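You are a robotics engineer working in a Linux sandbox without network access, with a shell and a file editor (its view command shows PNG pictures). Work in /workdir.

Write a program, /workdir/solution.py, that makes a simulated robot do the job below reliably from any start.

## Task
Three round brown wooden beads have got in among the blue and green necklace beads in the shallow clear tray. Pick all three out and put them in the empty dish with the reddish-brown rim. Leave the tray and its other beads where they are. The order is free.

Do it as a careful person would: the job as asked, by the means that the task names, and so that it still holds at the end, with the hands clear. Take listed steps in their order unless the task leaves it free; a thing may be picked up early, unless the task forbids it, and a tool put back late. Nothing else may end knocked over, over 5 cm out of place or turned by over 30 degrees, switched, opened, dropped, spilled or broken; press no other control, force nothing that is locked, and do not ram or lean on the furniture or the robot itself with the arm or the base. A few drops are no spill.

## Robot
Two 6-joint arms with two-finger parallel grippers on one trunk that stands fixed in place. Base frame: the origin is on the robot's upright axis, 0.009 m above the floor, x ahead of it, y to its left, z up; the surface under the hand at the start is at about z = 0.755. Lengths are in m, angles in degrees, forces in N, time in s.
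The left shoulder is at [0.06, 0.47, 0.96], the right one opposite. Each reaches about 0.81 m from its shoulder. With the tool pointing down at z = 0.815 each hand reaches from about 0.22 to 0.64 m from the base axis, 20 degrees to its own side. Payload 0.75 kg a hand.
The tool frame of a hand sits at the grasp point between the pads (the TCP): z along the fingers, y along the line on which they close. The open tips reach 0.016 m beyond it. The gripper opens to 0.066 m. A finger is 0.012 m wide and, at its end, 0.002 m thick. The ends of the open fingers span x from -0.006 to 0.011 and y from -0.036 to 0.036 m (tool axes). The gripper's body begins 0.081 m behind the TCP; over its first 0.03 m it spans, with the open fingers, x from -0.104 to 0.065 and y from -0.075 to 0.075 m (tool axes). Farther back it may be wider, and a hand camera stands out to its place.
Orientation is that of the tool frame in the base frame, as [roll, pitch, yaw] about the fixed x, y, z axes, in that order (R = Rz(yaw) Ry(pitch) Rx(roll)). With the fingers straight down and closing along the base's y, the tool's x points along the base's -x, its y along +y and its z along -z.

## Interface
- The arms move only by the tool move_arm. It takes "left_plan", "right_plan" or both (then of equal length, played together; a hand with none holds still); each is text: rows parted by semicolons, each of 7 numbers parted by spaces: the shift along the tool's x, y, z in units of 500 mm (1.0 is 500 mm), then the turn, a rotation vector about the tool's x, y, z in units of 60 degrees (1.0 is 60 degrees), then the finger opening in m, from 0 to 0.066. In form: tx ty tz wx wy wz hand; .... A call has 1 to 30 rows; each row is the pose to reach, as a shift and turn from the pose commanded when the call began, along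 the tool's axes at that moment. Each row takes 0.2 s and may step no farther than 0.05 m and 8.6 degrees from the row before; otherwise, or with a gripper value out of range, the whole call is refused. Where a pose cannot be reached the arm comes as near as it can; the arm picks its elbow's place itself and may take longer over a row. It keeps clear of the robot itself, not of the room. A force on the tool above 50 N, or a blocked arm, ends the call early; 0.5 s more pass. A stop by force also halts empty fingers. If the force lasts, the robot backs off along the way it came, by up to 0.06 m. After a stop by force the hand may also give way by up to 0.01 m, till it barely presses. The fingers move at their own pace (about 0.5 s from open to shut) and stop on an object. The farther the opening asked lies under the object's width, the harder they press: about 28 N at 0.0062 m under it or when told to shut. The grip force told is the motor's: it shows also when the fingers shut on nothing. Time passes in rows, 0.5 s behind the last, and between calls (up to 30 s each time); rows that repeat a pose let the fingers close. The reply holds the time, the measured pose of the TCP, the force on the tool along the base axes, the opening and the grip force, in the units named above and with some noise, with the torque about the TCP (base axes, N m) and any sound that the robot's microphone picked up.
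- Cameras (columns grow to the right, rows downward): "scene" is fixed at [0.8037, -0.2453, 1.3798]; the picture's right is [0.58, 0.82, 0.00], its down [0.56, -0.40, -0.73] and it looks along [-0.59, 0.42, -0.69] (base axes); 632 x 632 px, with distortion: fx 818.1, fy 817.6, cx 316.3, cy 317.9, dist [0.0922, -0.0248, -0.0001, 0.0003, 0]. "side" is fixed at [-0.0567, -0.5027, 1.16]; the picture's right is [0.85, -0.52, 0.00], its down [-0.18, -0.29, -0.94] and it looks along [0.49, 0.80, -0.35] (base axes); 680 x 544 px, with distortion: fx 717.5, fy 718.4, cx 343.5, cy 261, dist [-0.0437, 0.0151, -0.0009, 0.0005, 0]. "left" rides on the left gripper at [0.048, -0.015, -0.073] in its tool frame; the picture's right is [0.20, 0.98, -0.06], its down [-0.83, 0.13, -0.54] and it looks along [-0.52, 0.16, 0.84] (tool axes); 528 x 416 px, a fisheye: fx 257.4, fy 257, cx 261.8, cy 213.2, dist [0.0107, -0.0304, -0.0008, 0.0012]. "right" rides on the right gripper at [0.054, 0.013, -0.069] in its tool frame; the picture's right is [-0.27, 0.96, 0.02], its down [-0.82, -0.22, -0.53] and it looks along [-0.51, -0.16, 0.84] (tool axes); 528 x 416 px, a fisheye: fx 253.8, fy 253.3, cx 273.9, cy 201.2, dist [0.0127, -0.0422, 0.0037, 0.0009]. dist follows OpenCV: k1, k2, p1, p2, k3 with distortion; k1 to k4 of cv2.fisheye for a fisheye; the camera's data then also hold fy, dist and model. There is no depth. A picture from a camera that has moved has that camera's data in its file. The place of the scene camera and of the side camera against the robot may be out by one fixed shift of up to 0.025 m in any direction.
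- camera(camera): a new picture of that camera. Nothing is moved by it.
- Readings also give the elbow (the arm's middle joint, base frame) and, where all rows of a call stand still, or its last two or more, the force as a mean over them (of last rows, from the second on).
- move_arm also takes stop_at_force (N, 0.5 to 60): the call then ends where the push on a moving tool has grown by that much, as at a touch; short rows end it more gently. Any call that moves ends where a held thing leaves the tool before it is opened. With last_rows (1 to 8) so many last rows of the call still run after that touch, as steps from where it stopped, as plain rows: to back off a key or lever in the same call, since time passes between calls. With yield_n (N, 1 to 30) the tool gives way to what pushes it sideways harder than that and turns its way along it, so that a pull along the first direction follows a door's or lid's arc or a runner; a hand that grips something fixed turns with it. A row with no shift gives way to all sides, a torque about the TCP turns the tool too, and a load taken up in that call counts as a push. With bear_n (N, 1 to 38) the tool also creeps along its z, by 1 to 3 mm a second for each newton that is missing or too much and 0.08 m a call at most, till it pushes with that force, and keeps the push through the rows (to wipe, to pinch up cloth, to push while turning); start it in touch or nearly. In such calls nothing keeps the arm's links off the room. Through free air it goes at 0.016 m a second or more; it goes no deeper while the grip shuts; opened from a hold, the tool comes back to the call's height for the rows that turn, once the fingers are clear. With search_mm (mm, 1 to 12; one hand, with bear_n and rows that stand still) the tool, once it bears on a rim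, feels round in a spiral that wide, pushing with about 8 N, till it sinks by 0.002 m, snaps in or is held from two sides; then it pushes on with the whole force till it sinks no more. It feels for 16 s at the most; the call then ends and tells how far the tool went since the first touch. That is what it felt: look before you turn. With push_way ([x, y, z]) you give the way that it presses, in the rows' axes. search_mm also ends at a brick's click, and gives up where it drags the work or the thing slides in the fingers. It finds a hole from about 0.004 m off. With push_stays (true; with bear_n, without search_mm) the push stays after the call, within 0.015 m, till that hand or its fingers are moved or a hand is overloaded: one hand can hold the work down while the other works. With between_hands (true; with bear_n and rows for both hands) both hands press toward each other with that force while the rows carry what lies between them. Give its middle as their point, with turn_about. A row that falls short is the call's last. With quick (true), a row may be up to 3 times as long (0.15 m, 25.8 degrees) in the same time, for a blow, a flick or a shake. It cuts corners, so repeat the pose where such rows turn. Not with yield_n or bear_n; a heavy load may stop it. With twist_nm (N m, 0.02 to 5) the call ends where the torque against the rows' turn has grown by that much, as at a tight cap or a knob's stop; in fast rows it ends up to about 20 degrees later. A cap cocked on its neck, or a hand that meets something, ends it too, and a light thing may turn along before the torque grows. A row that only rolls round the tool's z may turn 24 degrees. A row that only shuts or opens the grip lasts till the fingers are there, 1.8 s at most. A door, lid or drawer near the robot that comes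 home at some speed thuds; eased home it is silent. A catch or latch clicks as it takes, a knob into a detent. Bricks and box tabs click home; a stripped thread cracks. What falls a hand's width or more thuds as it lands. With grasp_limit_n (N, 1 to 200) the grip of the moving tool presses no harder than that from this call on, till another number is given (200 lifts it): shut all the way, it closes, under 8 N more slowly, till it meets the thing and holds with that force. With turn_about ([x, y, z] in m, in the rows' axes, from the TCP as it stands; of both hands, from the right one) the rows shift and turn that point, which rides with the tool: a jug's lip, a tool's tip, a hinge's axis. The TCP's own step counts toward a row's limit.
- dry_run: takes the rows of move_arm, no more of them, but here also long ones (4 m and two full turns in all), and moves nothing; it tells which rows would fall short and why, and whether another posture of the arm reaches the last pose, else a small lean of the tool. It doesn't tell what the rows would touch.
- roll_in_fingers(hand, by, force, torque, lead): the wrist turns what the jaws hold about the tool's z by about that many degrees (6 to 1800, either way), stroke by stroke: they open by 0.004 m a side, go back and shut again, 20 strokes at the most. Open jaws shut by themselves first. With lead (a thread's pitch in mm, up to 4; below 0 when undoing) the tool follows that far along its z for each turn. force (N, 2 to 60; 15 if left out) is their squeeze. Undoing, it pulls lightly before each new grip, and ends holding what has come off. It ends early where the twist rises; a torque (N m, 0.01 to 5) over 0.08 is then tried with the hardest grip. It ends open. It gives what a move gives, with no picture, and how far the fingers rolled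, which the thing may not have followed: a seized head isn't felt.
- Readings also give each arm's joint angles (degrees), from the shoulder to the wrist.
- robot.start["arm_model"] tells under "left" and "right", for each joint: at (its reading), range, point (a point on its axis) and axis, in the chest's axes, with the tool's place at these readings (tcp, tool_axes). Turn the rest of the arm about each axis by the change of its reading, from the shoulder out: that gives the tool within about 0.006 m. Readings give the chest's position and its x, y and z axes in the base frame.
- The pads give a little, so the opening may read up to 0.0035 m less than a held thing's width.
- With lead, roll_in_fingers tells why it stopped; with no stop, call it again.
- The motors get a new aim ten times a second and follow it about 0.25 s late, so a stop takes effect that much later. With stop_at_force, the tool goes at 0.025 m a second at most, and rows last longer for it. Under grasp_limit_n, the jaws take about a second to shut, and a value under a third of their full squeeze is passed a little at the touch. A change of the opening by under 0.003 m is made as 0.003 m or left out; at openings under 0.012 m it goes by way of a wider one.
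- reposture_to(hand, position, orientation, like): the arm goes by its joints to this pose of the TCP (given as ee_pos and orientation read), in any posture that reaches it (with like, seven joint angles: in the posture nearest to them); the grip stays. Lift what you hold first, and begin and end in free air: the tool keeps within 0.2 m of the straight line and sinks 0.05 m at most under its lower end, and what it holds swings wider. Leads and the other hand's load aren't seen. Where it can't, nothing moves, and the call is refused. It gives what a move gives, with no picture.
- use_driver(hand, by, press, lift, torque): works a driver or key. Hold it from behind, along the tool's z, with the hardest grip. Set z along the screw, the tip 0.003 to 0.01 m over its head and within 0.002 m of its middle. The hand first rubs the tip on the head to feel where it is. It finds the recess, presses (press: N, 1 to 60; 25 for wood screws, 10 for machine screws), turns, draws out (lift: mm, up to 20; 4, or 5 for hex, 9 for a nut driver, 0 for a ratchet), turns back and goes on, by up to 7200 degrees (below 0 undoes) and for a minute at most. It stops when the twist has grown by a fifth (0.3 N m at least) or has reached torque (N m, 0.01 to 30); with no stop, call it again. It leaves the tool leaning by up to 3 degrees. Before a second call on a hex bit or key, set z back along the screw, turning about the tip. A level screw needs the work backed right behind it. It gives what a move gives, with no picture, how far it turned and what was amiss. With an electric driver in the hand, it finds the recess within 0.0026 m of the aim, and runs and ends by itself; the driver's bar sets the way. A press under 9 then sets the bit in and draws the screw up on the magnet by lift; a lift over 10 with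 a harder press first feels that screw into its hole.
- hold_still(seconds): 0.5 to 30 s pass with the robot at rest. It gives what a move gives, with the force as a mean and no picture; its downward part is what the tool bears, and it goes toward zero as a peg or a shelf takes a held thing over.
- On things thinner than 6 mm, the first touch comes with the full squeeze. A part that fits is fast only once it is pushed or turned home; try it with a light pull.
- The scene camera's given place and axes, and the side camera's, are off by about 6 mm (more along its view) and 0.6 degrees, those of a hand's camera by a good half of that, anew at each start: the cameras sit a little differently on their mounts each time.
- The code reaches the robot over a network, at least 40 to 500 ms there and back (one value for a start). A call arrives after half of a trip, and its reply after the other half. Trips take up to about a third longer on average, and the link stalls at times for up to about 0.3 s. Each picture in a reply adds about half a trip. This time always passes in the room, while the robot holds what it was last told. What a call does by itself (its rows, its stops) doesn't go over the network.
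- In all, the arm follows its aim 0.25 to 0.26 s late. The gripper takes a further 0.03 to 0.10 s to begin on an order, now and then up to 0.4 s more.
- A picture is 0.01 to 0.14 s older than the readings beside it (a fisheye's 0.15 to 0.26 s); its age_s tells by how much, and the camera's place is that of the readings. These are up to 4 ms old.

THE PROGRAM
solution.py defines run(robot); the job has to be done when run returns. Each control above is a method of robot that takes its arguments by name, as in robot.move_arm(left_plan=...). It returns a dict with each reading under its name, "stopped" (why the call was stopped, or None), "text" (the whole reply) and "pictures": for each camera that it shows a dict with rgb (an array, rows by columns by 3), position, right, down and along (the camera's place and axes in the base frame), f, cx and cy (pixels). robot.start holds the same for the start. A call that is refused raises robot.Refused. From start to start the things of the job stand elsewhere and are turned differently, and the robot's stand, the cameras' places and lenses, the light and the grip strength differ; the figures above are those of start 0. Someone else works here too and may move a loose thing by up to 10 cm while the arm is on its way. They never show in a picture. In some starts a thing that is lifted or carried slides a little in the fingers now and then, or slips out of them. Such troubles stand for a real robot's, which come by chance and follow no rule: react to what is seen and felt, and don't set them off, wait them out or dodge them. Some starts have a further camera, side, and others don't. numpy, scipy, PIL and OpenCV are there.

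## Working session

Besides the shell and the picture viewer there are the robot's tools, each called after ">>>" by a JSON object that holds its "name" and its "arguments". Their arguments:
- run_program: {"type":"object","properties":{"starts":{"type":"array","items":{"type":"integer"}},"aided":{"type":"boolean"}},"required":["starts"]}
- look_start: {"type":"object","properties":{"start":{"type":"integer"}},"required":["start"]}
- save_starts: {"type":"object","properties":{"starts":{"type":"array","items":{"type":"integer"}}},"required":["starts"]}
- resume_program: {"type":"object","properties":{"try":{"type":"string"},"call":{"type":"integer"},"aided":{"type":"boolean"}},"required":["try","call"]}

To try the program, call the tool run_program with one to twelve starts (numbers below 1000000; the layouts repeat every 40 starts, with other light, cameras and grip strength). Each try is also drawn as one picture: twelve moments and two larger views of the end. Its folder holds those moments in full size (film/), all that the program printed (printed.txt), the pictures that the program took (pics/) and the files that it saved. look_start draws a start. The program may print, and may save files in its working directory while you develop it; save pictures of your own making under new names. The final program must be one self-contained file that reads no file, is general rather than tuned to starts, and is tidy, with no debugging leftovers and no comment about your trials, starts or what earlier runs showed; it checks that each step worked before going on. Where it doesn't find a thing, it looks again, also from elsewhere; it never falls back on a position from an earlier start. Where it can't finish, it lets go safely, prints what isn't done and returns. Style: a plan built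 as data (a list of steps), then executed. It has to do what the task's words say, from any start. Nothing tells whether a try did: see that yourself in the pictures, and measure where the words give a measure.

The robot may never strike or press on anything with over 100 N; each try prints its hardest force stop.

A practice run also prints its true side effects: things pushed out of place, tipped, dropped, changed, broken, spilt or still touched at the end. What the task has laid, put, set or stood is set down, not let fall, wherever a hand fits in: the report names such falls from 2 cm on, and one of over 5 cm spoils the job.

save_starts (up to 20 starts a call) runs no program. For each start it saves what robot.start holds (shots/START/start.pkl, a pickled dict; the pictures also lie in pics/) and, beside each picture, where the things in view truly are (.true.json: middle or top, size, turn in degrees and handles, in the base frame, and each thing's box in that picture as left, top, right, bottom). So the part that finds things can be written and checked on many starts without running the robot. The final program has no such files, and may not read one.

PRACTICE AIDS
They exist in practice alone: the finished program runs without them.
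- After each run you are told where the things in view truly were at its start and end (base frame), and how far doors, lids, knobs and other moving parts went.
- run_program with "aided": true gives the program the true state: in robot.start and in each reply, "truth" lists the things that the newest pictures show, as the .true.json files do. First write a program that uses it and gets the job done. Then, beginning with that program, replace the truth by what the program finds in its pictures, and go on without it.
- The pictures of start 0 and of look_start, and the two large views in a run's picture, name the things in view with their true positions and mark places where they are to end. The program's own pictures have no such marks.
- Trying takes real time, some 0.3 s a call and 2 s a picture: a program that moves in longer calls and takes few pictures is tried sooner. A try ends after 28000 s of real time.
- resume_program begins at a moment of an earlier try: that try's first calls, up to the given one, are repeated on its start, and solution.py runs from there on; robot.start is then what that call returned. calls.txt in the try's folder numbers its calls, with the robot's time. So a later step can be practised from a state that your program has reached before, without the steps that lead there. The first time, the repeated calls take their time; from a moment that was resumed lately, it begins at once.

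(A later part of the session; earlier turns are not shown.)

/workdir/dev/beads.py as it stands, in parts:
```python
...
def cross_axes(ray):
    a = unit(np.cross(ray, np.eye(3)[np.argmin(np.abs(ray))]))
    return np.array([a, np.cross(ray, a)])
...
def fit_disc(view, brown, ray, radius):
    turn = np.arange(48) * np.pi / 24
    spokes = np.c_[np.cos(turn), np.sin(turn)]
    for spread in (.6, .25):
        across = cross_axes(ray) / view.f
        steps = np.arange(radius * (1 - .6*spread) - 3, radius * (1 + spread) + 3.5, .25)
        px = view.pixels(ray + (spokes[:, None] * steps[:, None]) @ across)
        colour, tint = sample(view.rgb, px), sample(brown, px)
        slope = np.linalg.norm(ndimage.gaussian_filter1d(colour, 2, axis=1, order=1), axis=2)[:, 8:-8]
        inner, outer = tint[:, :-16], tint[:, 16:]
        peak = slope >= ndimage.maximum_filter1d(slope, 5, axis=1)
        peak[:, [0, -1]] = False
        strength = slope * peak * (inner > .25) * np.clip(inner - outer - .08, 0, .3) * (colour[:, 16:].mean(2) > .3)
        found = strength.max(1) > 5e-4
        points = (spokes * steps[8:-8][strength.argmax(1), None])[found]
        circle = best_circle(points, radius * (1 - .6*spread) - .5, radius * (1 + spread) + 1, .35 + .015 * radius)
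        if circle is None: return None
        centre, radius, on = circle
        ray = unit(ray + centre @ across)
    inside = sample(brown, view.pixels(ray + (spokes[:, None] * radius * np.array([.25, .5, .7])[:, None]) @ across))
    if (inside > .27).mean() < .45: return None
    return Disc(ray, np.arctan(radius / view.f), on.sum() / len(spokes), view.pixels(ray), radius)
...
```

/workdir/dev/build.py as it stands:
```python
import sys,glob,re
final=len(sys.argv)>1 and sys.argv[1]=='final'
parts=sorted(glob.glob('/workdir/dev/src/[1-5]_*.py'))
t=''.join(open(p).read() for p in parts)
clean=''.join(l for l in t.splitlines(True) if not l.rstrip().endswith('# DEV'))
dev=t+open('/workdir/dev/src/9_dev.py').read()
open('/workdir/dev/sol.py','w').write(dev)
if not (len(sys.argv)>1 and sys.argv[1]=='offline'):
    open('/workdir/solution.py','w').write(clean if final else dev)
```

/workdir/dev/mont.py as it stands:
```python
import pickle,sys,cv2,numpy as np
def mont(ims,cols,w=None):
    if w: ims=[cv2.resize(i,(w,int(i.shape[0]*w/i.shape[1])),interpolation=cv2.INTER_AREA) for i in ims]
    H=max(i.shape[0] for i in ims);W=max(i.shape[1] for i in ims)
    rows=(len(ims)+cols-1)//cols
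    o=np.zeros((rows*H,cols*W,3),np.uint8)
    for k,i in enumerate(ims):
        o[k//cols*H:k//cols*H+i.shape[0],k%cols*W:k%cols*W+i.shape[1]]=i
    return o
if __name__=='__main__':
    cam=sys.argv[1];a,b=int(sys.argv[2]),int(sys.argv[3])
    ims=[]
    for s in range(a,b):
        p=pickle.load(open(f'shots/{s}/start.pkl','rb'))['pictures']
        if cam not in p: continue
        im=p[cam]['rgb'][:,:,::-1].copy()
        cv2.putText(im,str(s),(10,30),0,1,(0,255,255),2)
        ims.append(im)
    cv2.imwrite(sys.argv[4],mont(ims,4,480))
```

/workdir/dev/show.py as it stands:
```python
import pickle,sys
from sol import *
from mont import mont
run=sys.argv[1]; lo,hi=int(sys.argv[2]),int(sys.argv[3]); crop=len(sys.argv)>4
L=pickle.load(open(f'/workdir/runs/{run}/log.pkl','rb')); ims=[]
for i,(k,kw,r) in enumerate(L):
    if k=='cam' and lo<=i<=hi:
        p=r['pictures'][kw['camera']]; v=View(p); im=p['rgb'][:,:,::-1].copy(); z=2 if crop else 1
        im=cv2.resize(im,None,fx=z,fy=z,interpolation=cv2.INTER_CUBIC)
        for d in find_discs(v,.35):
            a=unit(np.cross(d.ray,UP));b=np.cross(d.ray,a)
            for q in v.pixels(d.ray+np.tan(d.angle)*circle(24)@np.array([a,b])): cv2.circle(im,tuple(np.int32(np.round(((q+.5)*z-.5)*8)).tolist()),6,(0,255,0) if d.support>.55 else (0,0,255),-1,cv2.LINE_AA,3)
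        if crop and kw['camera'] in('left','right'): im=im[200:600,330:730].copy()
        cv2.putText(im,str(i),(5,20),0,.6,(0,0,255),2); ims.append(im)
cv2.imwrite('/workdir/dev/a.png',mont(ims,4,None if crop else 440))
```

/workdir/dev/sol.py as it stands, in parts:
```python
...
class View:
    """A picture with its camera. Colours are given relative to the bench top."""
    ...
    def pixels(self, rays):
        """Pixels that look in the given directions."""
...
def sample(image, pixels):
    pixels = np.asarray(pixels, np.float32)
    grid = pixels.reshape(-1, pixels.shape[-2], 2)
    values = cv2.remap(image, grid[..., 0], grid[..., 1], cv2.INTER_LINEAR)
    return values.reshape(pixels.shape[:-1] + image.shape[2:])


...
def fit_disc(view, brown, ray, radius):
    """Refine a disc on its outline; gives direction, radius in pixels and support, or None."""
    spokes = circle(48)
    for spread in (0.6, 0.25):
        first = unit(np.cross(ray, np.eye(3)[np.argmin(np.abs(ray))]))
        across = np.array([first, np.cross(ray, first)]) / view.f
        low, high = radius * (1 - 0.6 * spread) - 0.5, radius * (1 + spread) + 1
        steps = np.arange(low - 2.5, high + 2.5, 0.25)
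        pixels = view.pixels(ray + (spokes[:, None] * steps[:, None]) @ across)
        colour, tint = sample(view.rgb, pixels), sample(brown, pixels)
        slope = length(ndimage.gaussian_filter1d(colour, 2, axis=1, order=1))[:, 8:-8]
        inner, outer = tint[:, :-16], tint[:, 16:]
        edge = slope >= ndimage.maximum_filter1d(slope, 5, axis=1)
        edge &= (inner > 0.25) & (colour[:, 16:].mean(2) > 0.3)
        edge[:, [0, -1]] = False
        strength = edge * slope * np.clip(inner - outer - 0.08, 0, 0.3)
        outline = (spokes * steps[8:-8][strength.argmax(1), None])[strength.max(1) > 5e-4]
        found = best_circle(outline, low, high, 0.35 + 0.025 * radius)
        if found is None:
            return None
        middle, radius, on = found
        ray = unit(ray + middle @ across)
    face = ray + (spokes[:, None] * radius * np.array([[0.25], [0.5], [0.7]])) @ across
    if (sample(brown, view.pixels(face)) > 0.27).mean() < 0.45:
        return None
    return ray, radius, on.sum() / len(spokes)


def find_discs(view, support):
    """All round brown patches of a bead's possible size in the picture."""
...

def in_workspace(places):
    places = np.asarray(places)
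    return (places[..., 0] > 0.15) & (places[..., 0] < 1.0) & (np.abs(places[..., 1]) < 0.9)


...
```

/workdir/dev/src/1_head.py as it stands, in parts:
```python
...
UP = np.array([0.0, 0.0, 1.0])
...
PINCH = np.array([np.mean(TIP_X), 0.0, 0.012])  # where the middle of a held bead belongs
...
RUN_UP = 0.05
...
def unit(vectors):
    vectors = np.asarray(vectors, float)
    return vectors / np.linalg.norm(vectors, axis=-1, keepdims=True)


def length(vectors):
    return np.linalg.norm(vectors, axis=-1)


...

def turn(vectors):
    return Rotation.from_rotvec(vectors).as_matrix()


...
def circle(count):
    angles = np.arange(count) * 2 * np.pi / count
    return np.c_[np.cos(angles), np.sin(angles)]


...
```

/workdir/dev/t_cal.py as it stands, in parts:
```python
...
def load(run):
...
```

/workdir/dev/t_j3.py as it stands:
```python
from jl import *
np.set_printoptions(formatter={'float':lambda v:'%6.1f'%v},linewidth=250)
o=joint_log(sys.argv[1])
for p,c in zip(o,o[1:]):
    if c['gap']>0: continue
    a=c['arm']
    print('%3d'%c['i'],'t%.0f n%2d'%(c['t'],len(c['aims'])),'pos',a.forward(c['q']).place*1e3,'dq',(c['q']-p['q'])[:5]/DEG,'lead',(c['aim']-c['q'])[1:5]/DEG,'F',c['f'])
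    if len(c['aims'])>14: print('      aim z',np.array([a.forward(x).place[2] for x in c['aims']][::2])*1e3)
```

```bash
cd /workdir/dev; python - <<'E'
import pickle
for run in ('007_start7','007_start32','007_start21','007_start9'):
    L=pickle.load(open(f'/workdir/runs/{run}/log.pkl','rb'))
    out=[]
    gap=None
    for i,(k,kw,r) in enumerate(L):
        if k=='move':
            h='left' if 'left_plan' in kw else 'right'
            gap=float(kw[h+'_plan'].split()[-1])
        if k=='cam' and gap and 0.015<gap<0.04: out.append(i)
    print(run,out)
E
python show.py 007_start7 30 62 crop
```

```text
007_start7 [32, 34, 36, 38, 40, 51, 53, 55, 57, 68, 70, 72, 74, 76, 78, 80, 91, 93, 95, 97, 99, 110, 112, 114, 116, 148, 150, 152, 154, 156, 158, 169, 171, 173, 175, 177, 179, 181, 183, 194, 196, 198, 200, 202, 204, 206, 208, 210, 212, 223, 225, 227, 229, 231, 233, 260, 262, 264, 266, 268, 270, 300, 302, 304, 306, 308, 310, 312, 314, 316, 318, 320]
007_start32 [31, 33, 35, 37, 39, 41, 43, 45, 74, 76, 78, 80, 82, 84, 86, 88, 90, 121, 123, 125, 127, 129, 131, 133, 144, 146, 148, 150, 152, 154, 156, 158]
007_start21 [31, 33, 35, 37, 39, 41, 43, 45, 47, 75, 77, 79, 81, 83, 111, 113, 115, 117, 119, 121]
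007_start9 [32, 34, 36, 38, 40, 68, 70, 72, 74, 76, 78, 80, 82]
```

View /workdir/dev/a.png

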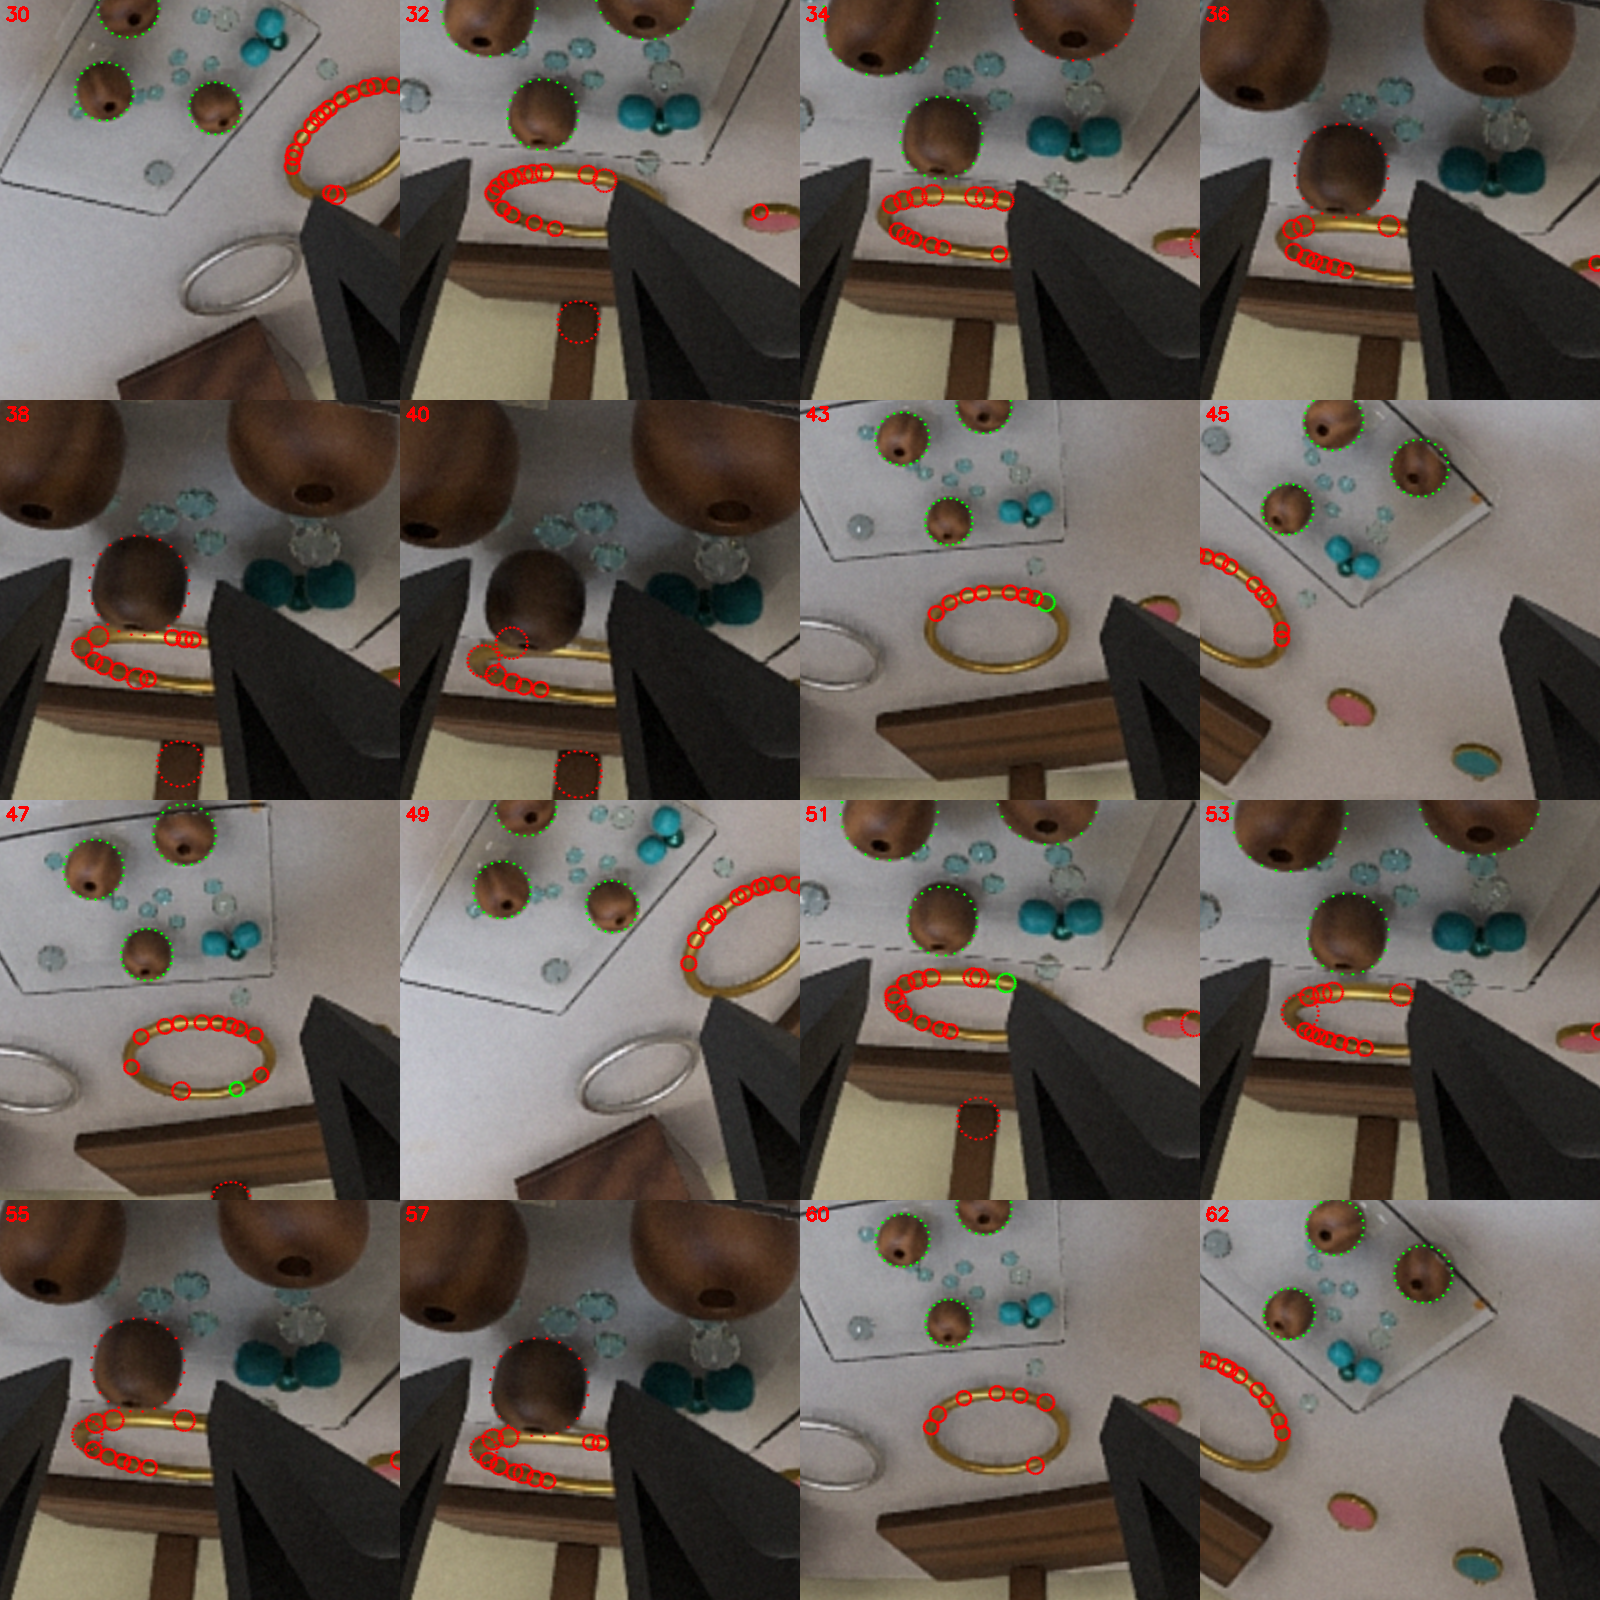

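```bash
cd /workdir/dev; for r in 007_start7 007_start21 007_start32; do echo $r; python t_j3.py $r | awk '!/n 5/' | cut -c1-200; done
```

```text
007_start7
234 t392 n 2 pos [ 765.1  266.1  836.0] dq [  -0.0   -0.0   -1.7   -0.2    1.2] lead [   0.8   -1.1    0.2   -0.3] F [ -28.0    9.5    4.1]
235 t394 n 7 pos [ 765.6  265.7  859.7] dq [   0.0   -0.6   -3.4    0.7    4.0] lead [  -2.5    0.9   -0.1   -1.7] F [ -13.2    4.3   -5.0]
236 t396 n 7 pos [ 760.6  268.4  853.0] dq [  -1.9   -1.6    3.5    9.0   -0.8] lead [  -3.6    1.3    0.3   -1.3] F [  12.9   -4.2   -6.9]
237 t401 n24 pos [ 492.6   77.6  871.1] dq [  26.2  -14.1   15.0    0.3   37.0] lead [  -2.4    0.1    0.1   -0.3] F [  21.2  -18.7   -2.0]
      aim z [ 892.6  892.8  893.2  893.6  894.1  894.5  894.8  895.0  895.0  895.0  895.0  895.0]
239 t404 n 8 pos [ 492.5   77.9  832.7] dq [   0.1    2.8    2.0   -0.4   -3.7] lead [   0.4   -0.8   -0.1    0.1] F [   7.4   -6.2    5.0]
244 t411 n 1 pos [ 493.3   77.4  827.7] dq [   0.0    0.1   -0.3    0.0    0.5] lead [   0.2   -0.5   -0.1    0.0] F [ -10.6    8.7    3.9]
271 t458 n 2 pos [ 724.8  255.4  822.5] dq [  -0.0    0.3   -0.1    0.2   -0.2] lead [  -0.4   -0.9   -0.0    0.0] F [  -6.8    2.9    2.0]
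272 t460 n 7 pos [ 728.2  254.3  866.0] dq [  -0.0   -1.5   -4.8    0.4    4.6] lead [  -2.2    1.2   -0.2   -1.4] F [  13.8   -5.4   -0.8]
274 t467 n24 pos [ 471.8   53.2  866.9] dq [  27.3   -6.2    4.0    0.9   31.1] lead [  -2.7    0.5    0.1   -0.8] F [  19.0  -18.4   -1.2]
      aim z [ 883.9  884.3  885.0  886.0  887.2  888.4  889.5  890.5  891.3  891.8  892.1  892.1]
276 t470 n 8 pos [ 471.9   52.5  835.8] dq [   0.3    0.5    5.1   -0.7   -6.2] lead [   0.2   -0.3    0.1   -0.3] F [   7.0   -6.0    5.0]
284 t482 n 1 pos [ 471.4   51.8  824.0] dq [   0.0   -0.1    0.1   -0.1    0.0] lead [   0.5   -0.9    0.1    0.2] F [ -18.3   19.8    3.2]
321 t538 n 2 pos [ 716.1  287.2  825.3] dq [  -0.0    0.1   -0.1   -0.0   -0.6] lead [  -0.6   -0.0   -0.0   -0.3] F [  15.5   -3.9    4.8]
322 t540 n 7 pos [ 716.7  289.5  852.0] dq [  -0.1   -1.9   -1.2   -0.5    2.6] lead [  -2.2   -1.0   -0.2    0.1] F [  14.1   -4.0   -4.7]
323 t542 n 6 pos [ 713.8  286.7  874.9] dq [   2.3   -1.5   -1.5   -7.7    2.9] lead [  -2.3    0.1   -0.1   -0.9] F [  -7.0    2.8   -7.1]
324 t548 n24 pos [ 493.8   40.7  856.5] dq [  29.0    0.3   -0.7    0.2   21.0] lead [   0.2   -1.5    0.1    0.2] F [ -23.7   24.4   -2.0]
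      aim z [ 902.9  901.3  901.9  900.7  899.3  894.6  877.1  864.6  863.6  862.9  862.5  862.5]
328 t552 n 8 pos [ 476.9   33.3  836.0] dq [  -0.1    6.2   -6.2    0.7    2.6] lead [   1.1   -3.3    0.2    1.1] F [ -19.9   20.4   -0.6]
334 t561 n 1 pos [ 477.7   32.7  826.5] dq [   0.0   -0.4    0.9    0.0   -0.3] lead [   0.7   -2.8    0.3    1.2] F [  16.5  -17.8    5.0]
007_start21
 48 t88 n 2 pos [ 548.6  103.1  687.3] dq [  -0.0    0.3   -0.5   -0.1   -0.0] lead [   0.2   -0.1    0.1   -0.9] F [ -12.0    9.7    6.6]
 49 t90 n 7 pos [ 548.2  102.7  706.5] dq [  -0.0   -2.7    1.7    0.6    0.8] lead [  -2.3    0.4   -0.2   -0.5] F [  19.0  -17.1  -11.4]
 50 t92 n 7 pos [ 554.1  105.5  728.5] dq [  -4.1    2.5  -11.3   14.5   12.7] lead [  -0.0    0.1    0.4   -0.8] F [ -23.9   17.3    5.3]
 51 t97 n24 pos [ 235.6   41.4  713.3] dq [  23.4   -4.2   18.3   19.2   22.4] lead [   0.3   -0.3    0.6   -0.1] F [  -1.0    2.6    2.9]
      aim z [ 734.6  751.9  750.6  748.7  746.2  743.4  740.6  737.9  726.2  712.9  712.3  712.3]
 53 t100 n 7 pos [ 237.6   39.5  690.3] dq [  -0.2    1.7    0.7    0.4   -4.6] lead [   0.4    0.4    0.9   -1.0] F [   1.6   -2.9    3.9]
 59 t109 n 1 pos [ 236.3   40.7  680.7] dq [   0.0    0.0    0.0    0.0    0.0] lead [   0.4   -0.2    0.4   -0.5] F [  -7.2   10.5    8.4]
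 84 t153 n 2 pos [ 515.8  113.1  684.6] dq [   0.0    0.0   -0.0   -0.0    0.0] lead [   0.2   -0.2    0.4   -0.6] F [ -12.8   10.2    6.2]
 85 t155 n 7 pos [ 516.0  112.9  703.5] dq [   0.0   -2.3    0.9   -0.1    1.6] lead [  -2.6    1.0    0.0   -0.8] F [  19.6  -14.4  -11.1]
 86 t157 n 7 pos [ 515.9  109.6  731.1] dq [   2.4   -0.4   -5.3   -7.3    8.4] lead [   0.0    0.1    0.1   -0.8] F [ -18.8   16.3    3.9]
 87 t162 n21 pos [ 251.9   25.8  716.3] dq [  19.9   -6.4   20.4   22.3    4.0] lead [  -2.0    0.2    0.6   -0.1] F [  10.3  -16.0  -10.4]
      aim z [ 740.1  748.7  747.2  745.1  742.6  739.9  737.2  735.1  733.7  733.2  733.2]
 89 t164 n 7 pos [ 251.3   27.7  689.8] dq [  -0.1    2.2    1.4    1.1   -4.8] lead [   0.5    0.1    0.9   -0.6] F [   2.0   -4.8    3.9]
 95 t174 n 1 pos [ 251.0   27.2  680.9] dq [  -0.0   -0.0    0.0    0.0   -0.1] lead [   0.3   -0.1    0.1   -0.3] F [  -0.5   -1.1    6.8]
122 t221 n 2 pos [ 515.1   94.3  684.5] dq [   0.1    0.7   -1.3   -0.3    0.9] lead [   0.1    0.1    0.4   -1.0] F [ -16.7   12.5    6.5]
123 t223 n 7 pos [ 515.5   94.3  704.6] dq [  -0.0   -2.5    1.1   -0.2    1.5] lead [  -2.7    1.3    0.4   -1.3] F [  22.6  -15.8  -10.8]
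124 t225 n 6 pos [ 516.4   89.5  725.7] dq [   4.2    0.4   -6.0  -13.2    6.9] lead [   0.4   -0.8    0.3   -0.0] F [ -21.0   17.8    4.8]
125 t230 n19 pos [ 264.5   58.1  724.1] dq [  19.4  -17.0   37.6   11.6   -4.7] lead [  -1.7   -0.1    0.5   -0.3] F [   7.8  -12.1   -8.6]
      aim z [ 749.5  748.7  747.3  745.3  743.1  741.0  739.2  738.1  737.8  737.8]
127 t232 n 8 pos [ 264.8   58.1  691.6] dq [   0.0    4.2   -1.1    0.1   -3.2] lead [   0.9   -1.3    0.5   -0.2] F [  -6.8   12.8    7.1]
133 t242 n 1 pos [ 266.2   55.3  683.9] dq [   0.0    0.0    0.0    0.0    0.0] lead [   0.6   -0.7    0.4   -0.1] F [  -5.2    8.0    6.3]
007_start32
 46 t96 n 2 pos [ 559.1  152.0  745.5] dq [  -0.0    0.6   -1.0    0.1    0.3] lead [   0.0    0.2   -0.1   -0.6] F [  -4.0    2.2    4.3]
 47 t98 n 7 pos [ 558.5  153.2  765.6] dq [   0.0   -2.3    0.6   -0.2    1.8] lead [  -2.4    0.4   -0.1   -0.4] F [  18.0  -12.1   -8.0]
 48 t101 n 7 pos [ 561.0  152.7  788.9] dq [   0.3    3.0  -10.7   -1.0   11.5] lead [   0.2   -0.4   -0.0   -0.4] F [ -25.7   18.3    2.1]
 49 t107 n26 pos [ 372.0 -163.9  786.5] dq [  30.7    7.5   -8.4    0.4  -30.7] lead [  -0.2    0.4    0.2   -1.6] F [  -9.6   21.8    4.8]
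      aim z [ 788.4  788.5  788.7  788.9  789.1  789.3  789.5  789.5  789.5  789.4  789.3  789.2  789.2]
 51 t110 n 8 pos [ 367.8 -160.1  757.4] dq [  -1.9   -4.8   19.2   14.3  -22.1] lead [  -2.4    0.3    0.8   -0.9] F [  14.0  -27.9  -10.1]
 58 t122 n 1 pos [ 368.3 -157.3  750.0] dq [   0.0   -0.1   -0.7   -2.4    2.3] lead [  -1.7   -1.0    0.5    0.1] F [  -3.1    5.6   -5.4]
 91 t184 n 2 pos [ 540.2  186.9  747.0] dq [  -0.0    0.2   -0.2   -0.1    0.4] lead [  -0.0    0.2    0.1   -0.8] F [ -22.6   16.5    4.8]
 92 t186 n 7 pos [ 539.8  186.8  768.0] dq [  -0.0   -2.1    0.2    0.2    2.0] lead [  -2.8    1.2    0.1   -1.1] F [  11.9   -8.5   -7.9]
 93 t188 n 7 pos [ 539.5  188.3  792.2] dq [  -4.2  -14.9   22.9   11.1  -20.5] lead [  -2.3    1.1    0.3   -1.3] F [  21.8  -14.6   -5.2]
 94 t195 n27 pos [ 353.8 -144.0  783.1] dq [  33.6   16.9  -28.3   -0.1  -11.9] lead [  -0.6    1.0    0.4   -1.4] F [ -12.8   29.6    3.5]
      aim z [ 807.6  788.9  788.8  788.6  788.3  787.9  787.5  787.0  786.5  786.1  785.7  785.5  785.4  785.4]
 96 t198 n 7 pos [ 349.7 -142.0  760.4] dq [  -0.1   -3.3   12.5    0.5  -13.3] lead [  -2.6    0.7    0.0   -1.1] F [  13.8  -31.2   -8.3]
105 t214 n 1 pos [ 348.9 -141.7  750.3] dq [  -0.0    0.1   -0.5    0.5    1.3] lead [  -1.7   -0.6    0.3   -0.2] F [  -2.7    2.9   -6.2]
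159 t312 n 2 pos [ 522.7  137.4  740.9] dq [   0.0    0.1   -0.1    0.1    0.1] lead [   0.1    0.4    0.3   -0.8] F [  -4.0    3.2    4.5]
160 t314 n 7 pos [ 520.4  139.4  760.6] dq [   0.0   -2.5    1.1   -0.3    1.9] lead [  -2.3    0.6    0.1   -0.5] F [  27.4  -16.4   -8.4]
161 t317 n 8 pos [ 521.9  134.6  790.5] dq [   6.3  -10.7   14.4  -17.5  -12.3] lead [  -2.2    0.5   -0.1   -0.9] F [  24.4  -17.6   -5.2]
162 t322 n22 pos [ 390.4 -133.7  784.6] dq [  25.0   13.6  -21.7   -0.6  -17.6] lead [  -0.1    0.0    0.3   -0.9] F [ -14.9   29.9    3.6]
      aim z [ 806.9  788.1  788.0  788.0  787.9  787.7  787.4  787.1  786.9  786.8  786.7]
164 t325 n 7 pos [ 386.8 -132.1  760.8] dq [  -0.2   -3.2   12.4    0.9  -13.5] lead [  -2.2   -0.1    0.2   -0.6] F [  12.5  -25.1   -8.5]
172 t340 n 1 pos [ 386.0 -131.9  752.2] dq [   0.0   -0.0   -0.5   -0.1    2.0] lead [  -1.6   -0.8    0.5   -0.3] F [  -5.0    8.2   -4.1]
```

```bash
cd /workdir/dev; cat t_j5.py; cat plot.py | head -40
```

```text
from jl import *
from plot import scatter
from mont import mont
np.set_printoptions(formatter={'float':lambda v:'%6.2f'%v},linewidth=250)
runs=['006_start0','007_start7','007_start21','007_start32']
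A=[];b=[];info=[]
W=np.r_[[1000]*3,[1/DEG*2]*3]
for k,run in enumerate(runs):
    o=[c for c in joint_log(run) if c['h']=='left']
    for p,c in zip(o,o[1:]):
        a=c['arm']; q=c['q']; (pl,ax),Jm=a.chain(q)
        tau=-Jm.T@np.r_[c['f'],c['tq']+np.cross(-0.2*ax[:,2],c['f'])]
        P=a.forward(c['aim']); d=np.r_[P.place-pl,turn_vector(P.axes@ax.T)]
        Rz=turn(-a.polar(pl)[1]*UP); T=np.zeros((6,6));T[:3,:3]=T[3:,3:]=Rz
        off=np.zeros((6,6*len(runs))); M=np.eye(6); r=pl-a.tool.place; M[:3,3:]=np.cross(np.eye(3),r).T; off[:,6*k:6*k+6]=M
        g=Jm.T@np.r_[UP,np.cross(-0.13*ax[:,2],UP)]
        A.append(W[:,None]*(T@np.c_[Jm*tau*DEG,(Jm*g*DEG)[:,1:5],off])); b.append(W*(T@d))
        P0=a.forward(p['aim']); mv=T@np.r_[P.place-P0.place,turn_vector(P.axes@P0.axes.T)]
        info.append(np.r_[k,c['i'],tau,mv*np.r_[[1000]*3,[1/DEG]*3],q[2]/DEG])
A=np.array(A);b=np.array(b);info=np.array(info)
x=least_squares(lambda x:(A@x-b).ravel(),np.zeros(A.shape[2]),jac=lambda x:A.reshape(-1,A.shape[2]).copy(),loss='soft_l1',f_scale=.5).x
print('compliance deg/Nm',x[:6],'grav',x[6:10]); print((x[10:].reshape(-1,6))*np.r_[[1000]*3,[1/DEG]*3])
R=(b-A@x)/np.r_[1,1,1,2,2,2]; print('res std',R.std(0),'diff mad',np.median(np.abs(np.diff(R,axis=0)),axis=0))
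for i in range(150,190): print(info[i,:2].astype(int),'mv',info[i,8:14],'res',R[i],'tau',info[i,2:7],'el %.0f'%info[i,14])
ims=[scatter(np.arange(len(R)),R[:,j],f'res{j} vs index',info[:,0],size=(600,250)) for j in range(6)]
cv2.imwrite('a.png',mont(ims,2))
import numpy as np,cv2
def scatter(x,y,title,c=None,size=(400,300),xl=None,yl=None):
    W,H=size; im=np.full((H,W,3),255,np.uint8); x=np.asarray(x);y=np.asarray(y)
    xl=xl or np.percentile(x,[.5,99.5]); yl=yl or np.percentile(y,[.5,99.5])
    X=lambda v:int(10+(W-20)*np.clip((v-xl[0])/(xl[1]-xl[0]),0,1)); Y=lambda v:int(H-10-(H-45)*np.clip((v-yl[0])/(yl[1]-yl[0]),0,1))
    cv2.line(im,(X(0),35),(X(0),H),(200,200,200));cv2.line(im,(0,Y(0)),(W,Y(0)),(200,200,200))
    cols=[(0,0,200),(0,150,0),(200,0,0),(0,150,200),(150,0,150),(100,100,0),(0,0,0),(120,120,120)]
    for i in range(len(x)): cv2.circle(im,(X(x[i]),Y(y[i])),2,cols[int(c[i])%8] if c is not None else (0,0,0),-1)
    cv2.putText(im,title,(4,13),0,.45,(0,0,0));cv2.putText(im,'x %.2f..%.2f  y %.2f..%.2f'%(*xl,*yl),(4,29),0,.45,(0,0,0));cv2.rectangle(im,(0,0),(W-1,H-1),(0,0,0))
    return im
```

```bash
cd /workdir/dev; cp -r src src_v1; python - <<'E'
p='src/2_vision.py'; t=open(p).read()
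t=t.replace('''def in_workspace(places):''','''def trace_bead(view, place, width):
    """A bead's place, corrected across the line of sight by its dark outline, or None.
    Unlike the search by colour, this also works in the hand's shadow."""
    cell, half, spokes = 0.00025, 70, circle(48)
    across = cross_axes(place - view.place) * cell
    grid = np.mgrid[-half:half + 1, -half:half + 1].T
    patch = np.log(sample(view.rgb, view.pixels(place - view.place + grid @ across)) + 0.05)
    slopes = np.dstack(np.gradient(cv2.GaussianBlur(patch[..., 1:].mean(2), (0, 0), 1.5))[::-1])
    radii = width / 2 / cell + np.arange(-4, 4.1, 0.25)

    def rises(middles, radii):
        points = half + middles[..., None, None, :] + spokes[:, None] * radii[:, None]
        return (sample(slopes, points) * spokes[:, None]).sum(-1)

    shifts = np.mgrid[-16:17:2, -16:17:2].reshape(2, -1).T
    middle = shifts[np.clip(rises(shifts, radii[8:-8:8]).max(-1), 0, 0.06).sum(-1).argmax()]
    rise = rises(middle, radii)
    clear = (rise.max(1) > 0.04) & (rise.argmax(1) % (len(radii) - 1) > 0)
    red, _, blue = np.median(sample(patch, half + middle + spokes * 0.5 * radii[0]), axis=0)
    if clear.mean() < 0.5 or red - blue < 0.05:
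        return None
    x, y = spokes[clear].T
    terms, edges = np.c_[x, y, x * x, y * y, x * y], radii[rise.argmax(1)][clear] - radii.mean()
    fit = least_squares(lambda p: np.r_[terms @ p - edges, 0.5 * p[2:]], np.zeros(5), loss="soft_l1").x
    return place + (middle + fit[:2]) @ across


def in_workspace(places):''')
t=t.replace('''        first = unit(np.cross(ray, np.eye(3)[np.argmin(np.abs(ray))]))
        across = np.array([first, np.cross(ray, first)]) / view.f
''','''        across = cross_axes(ray) / view.f
''')
open(p,'w').write(t)
p='src/1_head.py'; t=open(p).read()
t=t.replace('''def turn(vectors):''','''def cross_axes(way):
    """Two unit vectors at right angles to a direction and to each other."""
    first = unit(np.cross(way, np.eye(3)[np.argmin(np.abs(way))]))
    return np.array([first, np.cross(unit(way), first)])


def turn(vectors):''')
open(p,'w').write(t)
E
python build.py offline; cat > t_trace.py <<'E'
import pickle,sys,time
from sol import *
from mont import mont
ims=[]
for run,w in (('007_start7',.0188),('007_start32',None),('007_start21',None),('007_start9',None)):
    L=pickle.load(open(f'/workdir/runs/{run}/log.pkl','rb'))
    import re
    w=float(re.findall(r' w (\d+\.\d+)',open(f'/workdir/runs/{run}/printed.txt').read())[1])/1e3
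    gap=None;bead=None;n=0
    for i,(k,kw,r) in enumerate(L):
        if k=='move':
            h='left' if 'left_plan' in kw else 'right'
            gap=float(kw[h+'_plan'].split()[-1]); last=r
            if not 0.015<gap<0.04:
                if bead is not None: print(); ims.append(im)
                bead=None
        if k=='cam' and gap and 0.015<gap<0.04:
            p=r['pictures'][h]; v=View(p)
            if bead is None:
                ax=Rotation.from_euler('xyz',last[h+'_orientation'],degrees=True).as_matrix()
                g=np.array(last[h+'_ee_pos'])+ax@(PINCH+RUN_UP*UP)
                d=min([d for d in find_discs(v,.5) if d.angle>.04],key=lambda d:length(d.ray-unit(g-v.place)))
                bead=v.place+d.ray*length(g-v.place); print(run,i,end=' ')
            t=time.time(); b=trace_bead(v,bead,w); t=time.time()-t
            if b is None: print('NONE',end=' '); continue
            ac=cross_axes(bead-v.place)
            others=[trace_bead(v,b+np.array(s)@ac,w) for s in ((.002,.001),(-.0013,.0022),(-.001,-.0025))]
            far=[trace_bead(v,b+np.array(s)@ac,w) is not None for s in ((.012,.001),(-.008,.008),(-.001,-.01),(.007,0))]
            print('%.1f/%s/%d'%(length(b-bead)*1e3,'%.2f'%(max(length(o-b) for o in others)*1e3) if all(o is not None for o in others) else 'X',sum(far)),end=' '); bead=b
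            im=cv2.resize(p['rgb'][:,:,::-1].copy(),None,fx=3,fy=3,interpolation=cv2.INTER_CUBIC)
            for q in v.pixels(b-v.place+w/2*circle(24)@ac): cv2.circle(im,tuple(np.int32(np.round(((q+.5)*3-.5)*8)).tolist()),8,(0,255,0),-1,cv2.LINE_AA,3)
            c=(v.pixels(b-v.place)*3).astype(int); im=im[c[1]-110:c[1]+110,c[0]-110:c[0]+110].copy()
print(t)
cv2.imwrite('a.png',mont(ims,7))
E
python t_trace.py
```

```text
007_start7 32 0.2/0.27/0 0.6/0.08/0 0.5/0.17/0 0.4/0.17/0 0.1/0.08/1 
007_start7 51 0.8/0.09/0 0.3/0.11/0 0.6/0.22/0 0.2/0.08/0 
007_start7 68 0.9/0.25/0 0.5/0.25/0 0.3/0.16/0 0.4/0.16/0 3.0/0.14/0 2.7/0.23/0 0.4/0.16/0 
007_start7 91 0.1/0.12/0 1.3/0.09/0 0.3/0.28/0 0.3/0.08/0 0.6/0.13/0 
007_start7 110 0.2/0.10/0 0.6/0.19/0 0.4/0.08/0 0.1/0.12/0 
007_start7 148 0.1/0.07/0 0.9/0.20/0 0.7/0.29/0 0.4/0.09/0 0.5/0.25/0 0.3/0.10/0 
007_start7 169 0.4/0.30/0 1.4/0.09/0 0.9/0.10/0 0.3/0.14/0 0.4/0.11/0 0.4/0.31/0 0.1/0.11/0 0.4/0.31/0 
007_start7 194 0.2/0.19/0 0.5/0.10/0 0.5/0.07/0 0.4/0.08/0 0.2/0.11/0 0.3/0.09/0 0.6/0.14/0 0.4/0.08/0 0.4/0.21/0 0.3/0.08/1 
007_start7 223 0.5/0.35/0 0.5/0.13/0 0.3/0.24/0 0.1/0.12/0 0.1/0.33/0 0.4/0.13/0 
007_start7 260 0.1/0.06/0 0.9/0.31/0 0.2/0.15/0 0.3/0.32/0 0.3/0.09/0 0.4/0.38/0 
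007_start7 300 0.9/0.12/0 0.6/0.08/0 0.4/0.15/0 0.1/0.59/0 0.7/1.09/0 0.9/0.22/0 0.5/0.67/0 0.5/0.09/0 0.1/0.38/0 0.4/0.65/0 0.1/0.34/0 
007_start32 31 0.1/0.08/0 0.9/0.08/0 1.7/X/0 0.1/0.20/0 0.6/X/0 0.2/X/0 0.4/X/0 NONE 
007_start32 74 0.0/0.06/0 2.0/0.10/0 1.2/0.09/0 0.5/0.07/0 0.9/0.09/0 0.2/0.08/0 0.5/0.09/0 0.4/0.11/0 0.3/0.11/0 
007_start32 121 0.1/0.15/0 0.7/0.07/0 2.1/0.47/0 0.5/0.22/0 0.2/0.12/0 0.1/0.11/0 0.6/0.57/0 
007_start32 144 0.0/0.06/0 1.8/0.32/0 1.9/0.21/0 0.4/0.19/0 0.6/0.15/0 0.3/0.11/0 0.2/0.12/0 0.6/0.30/0 
007_start21 31 0.1/0.22/0 2.4/0.17/0 0.4/0.17/0 0.8/0.09/0 0.1/0.07/0 0.6/0.15/0 NONE 0.5/0.11/0 0.8/0.31/0 
007_start21 75 0.1/0.06/0 0.7/0.13/0 1.7/0.10/0 0.6/0.10/0 0.4/0.09/0 
007_start21 111 0.1/0.08/0 1.2/0.10/0 0.1/0.07/0 1.3/0.09/0 0.5/0.08/0 0.5/0.08/0 
007_start9 32 0.5/0.12/0 1.1/0.09/0 0.3/0.26/0 0.1/0.28/0 0.4/0.11/0 
007_start9 68 1.3/0.27/0 1.4/0.39/0 0.3/0.20/0 0.8/0.20/0 0.2/0.15/0 0.1/0.07/0 0.3/0.09/0 0.6/0.11/0 
0.004529714584350586
```

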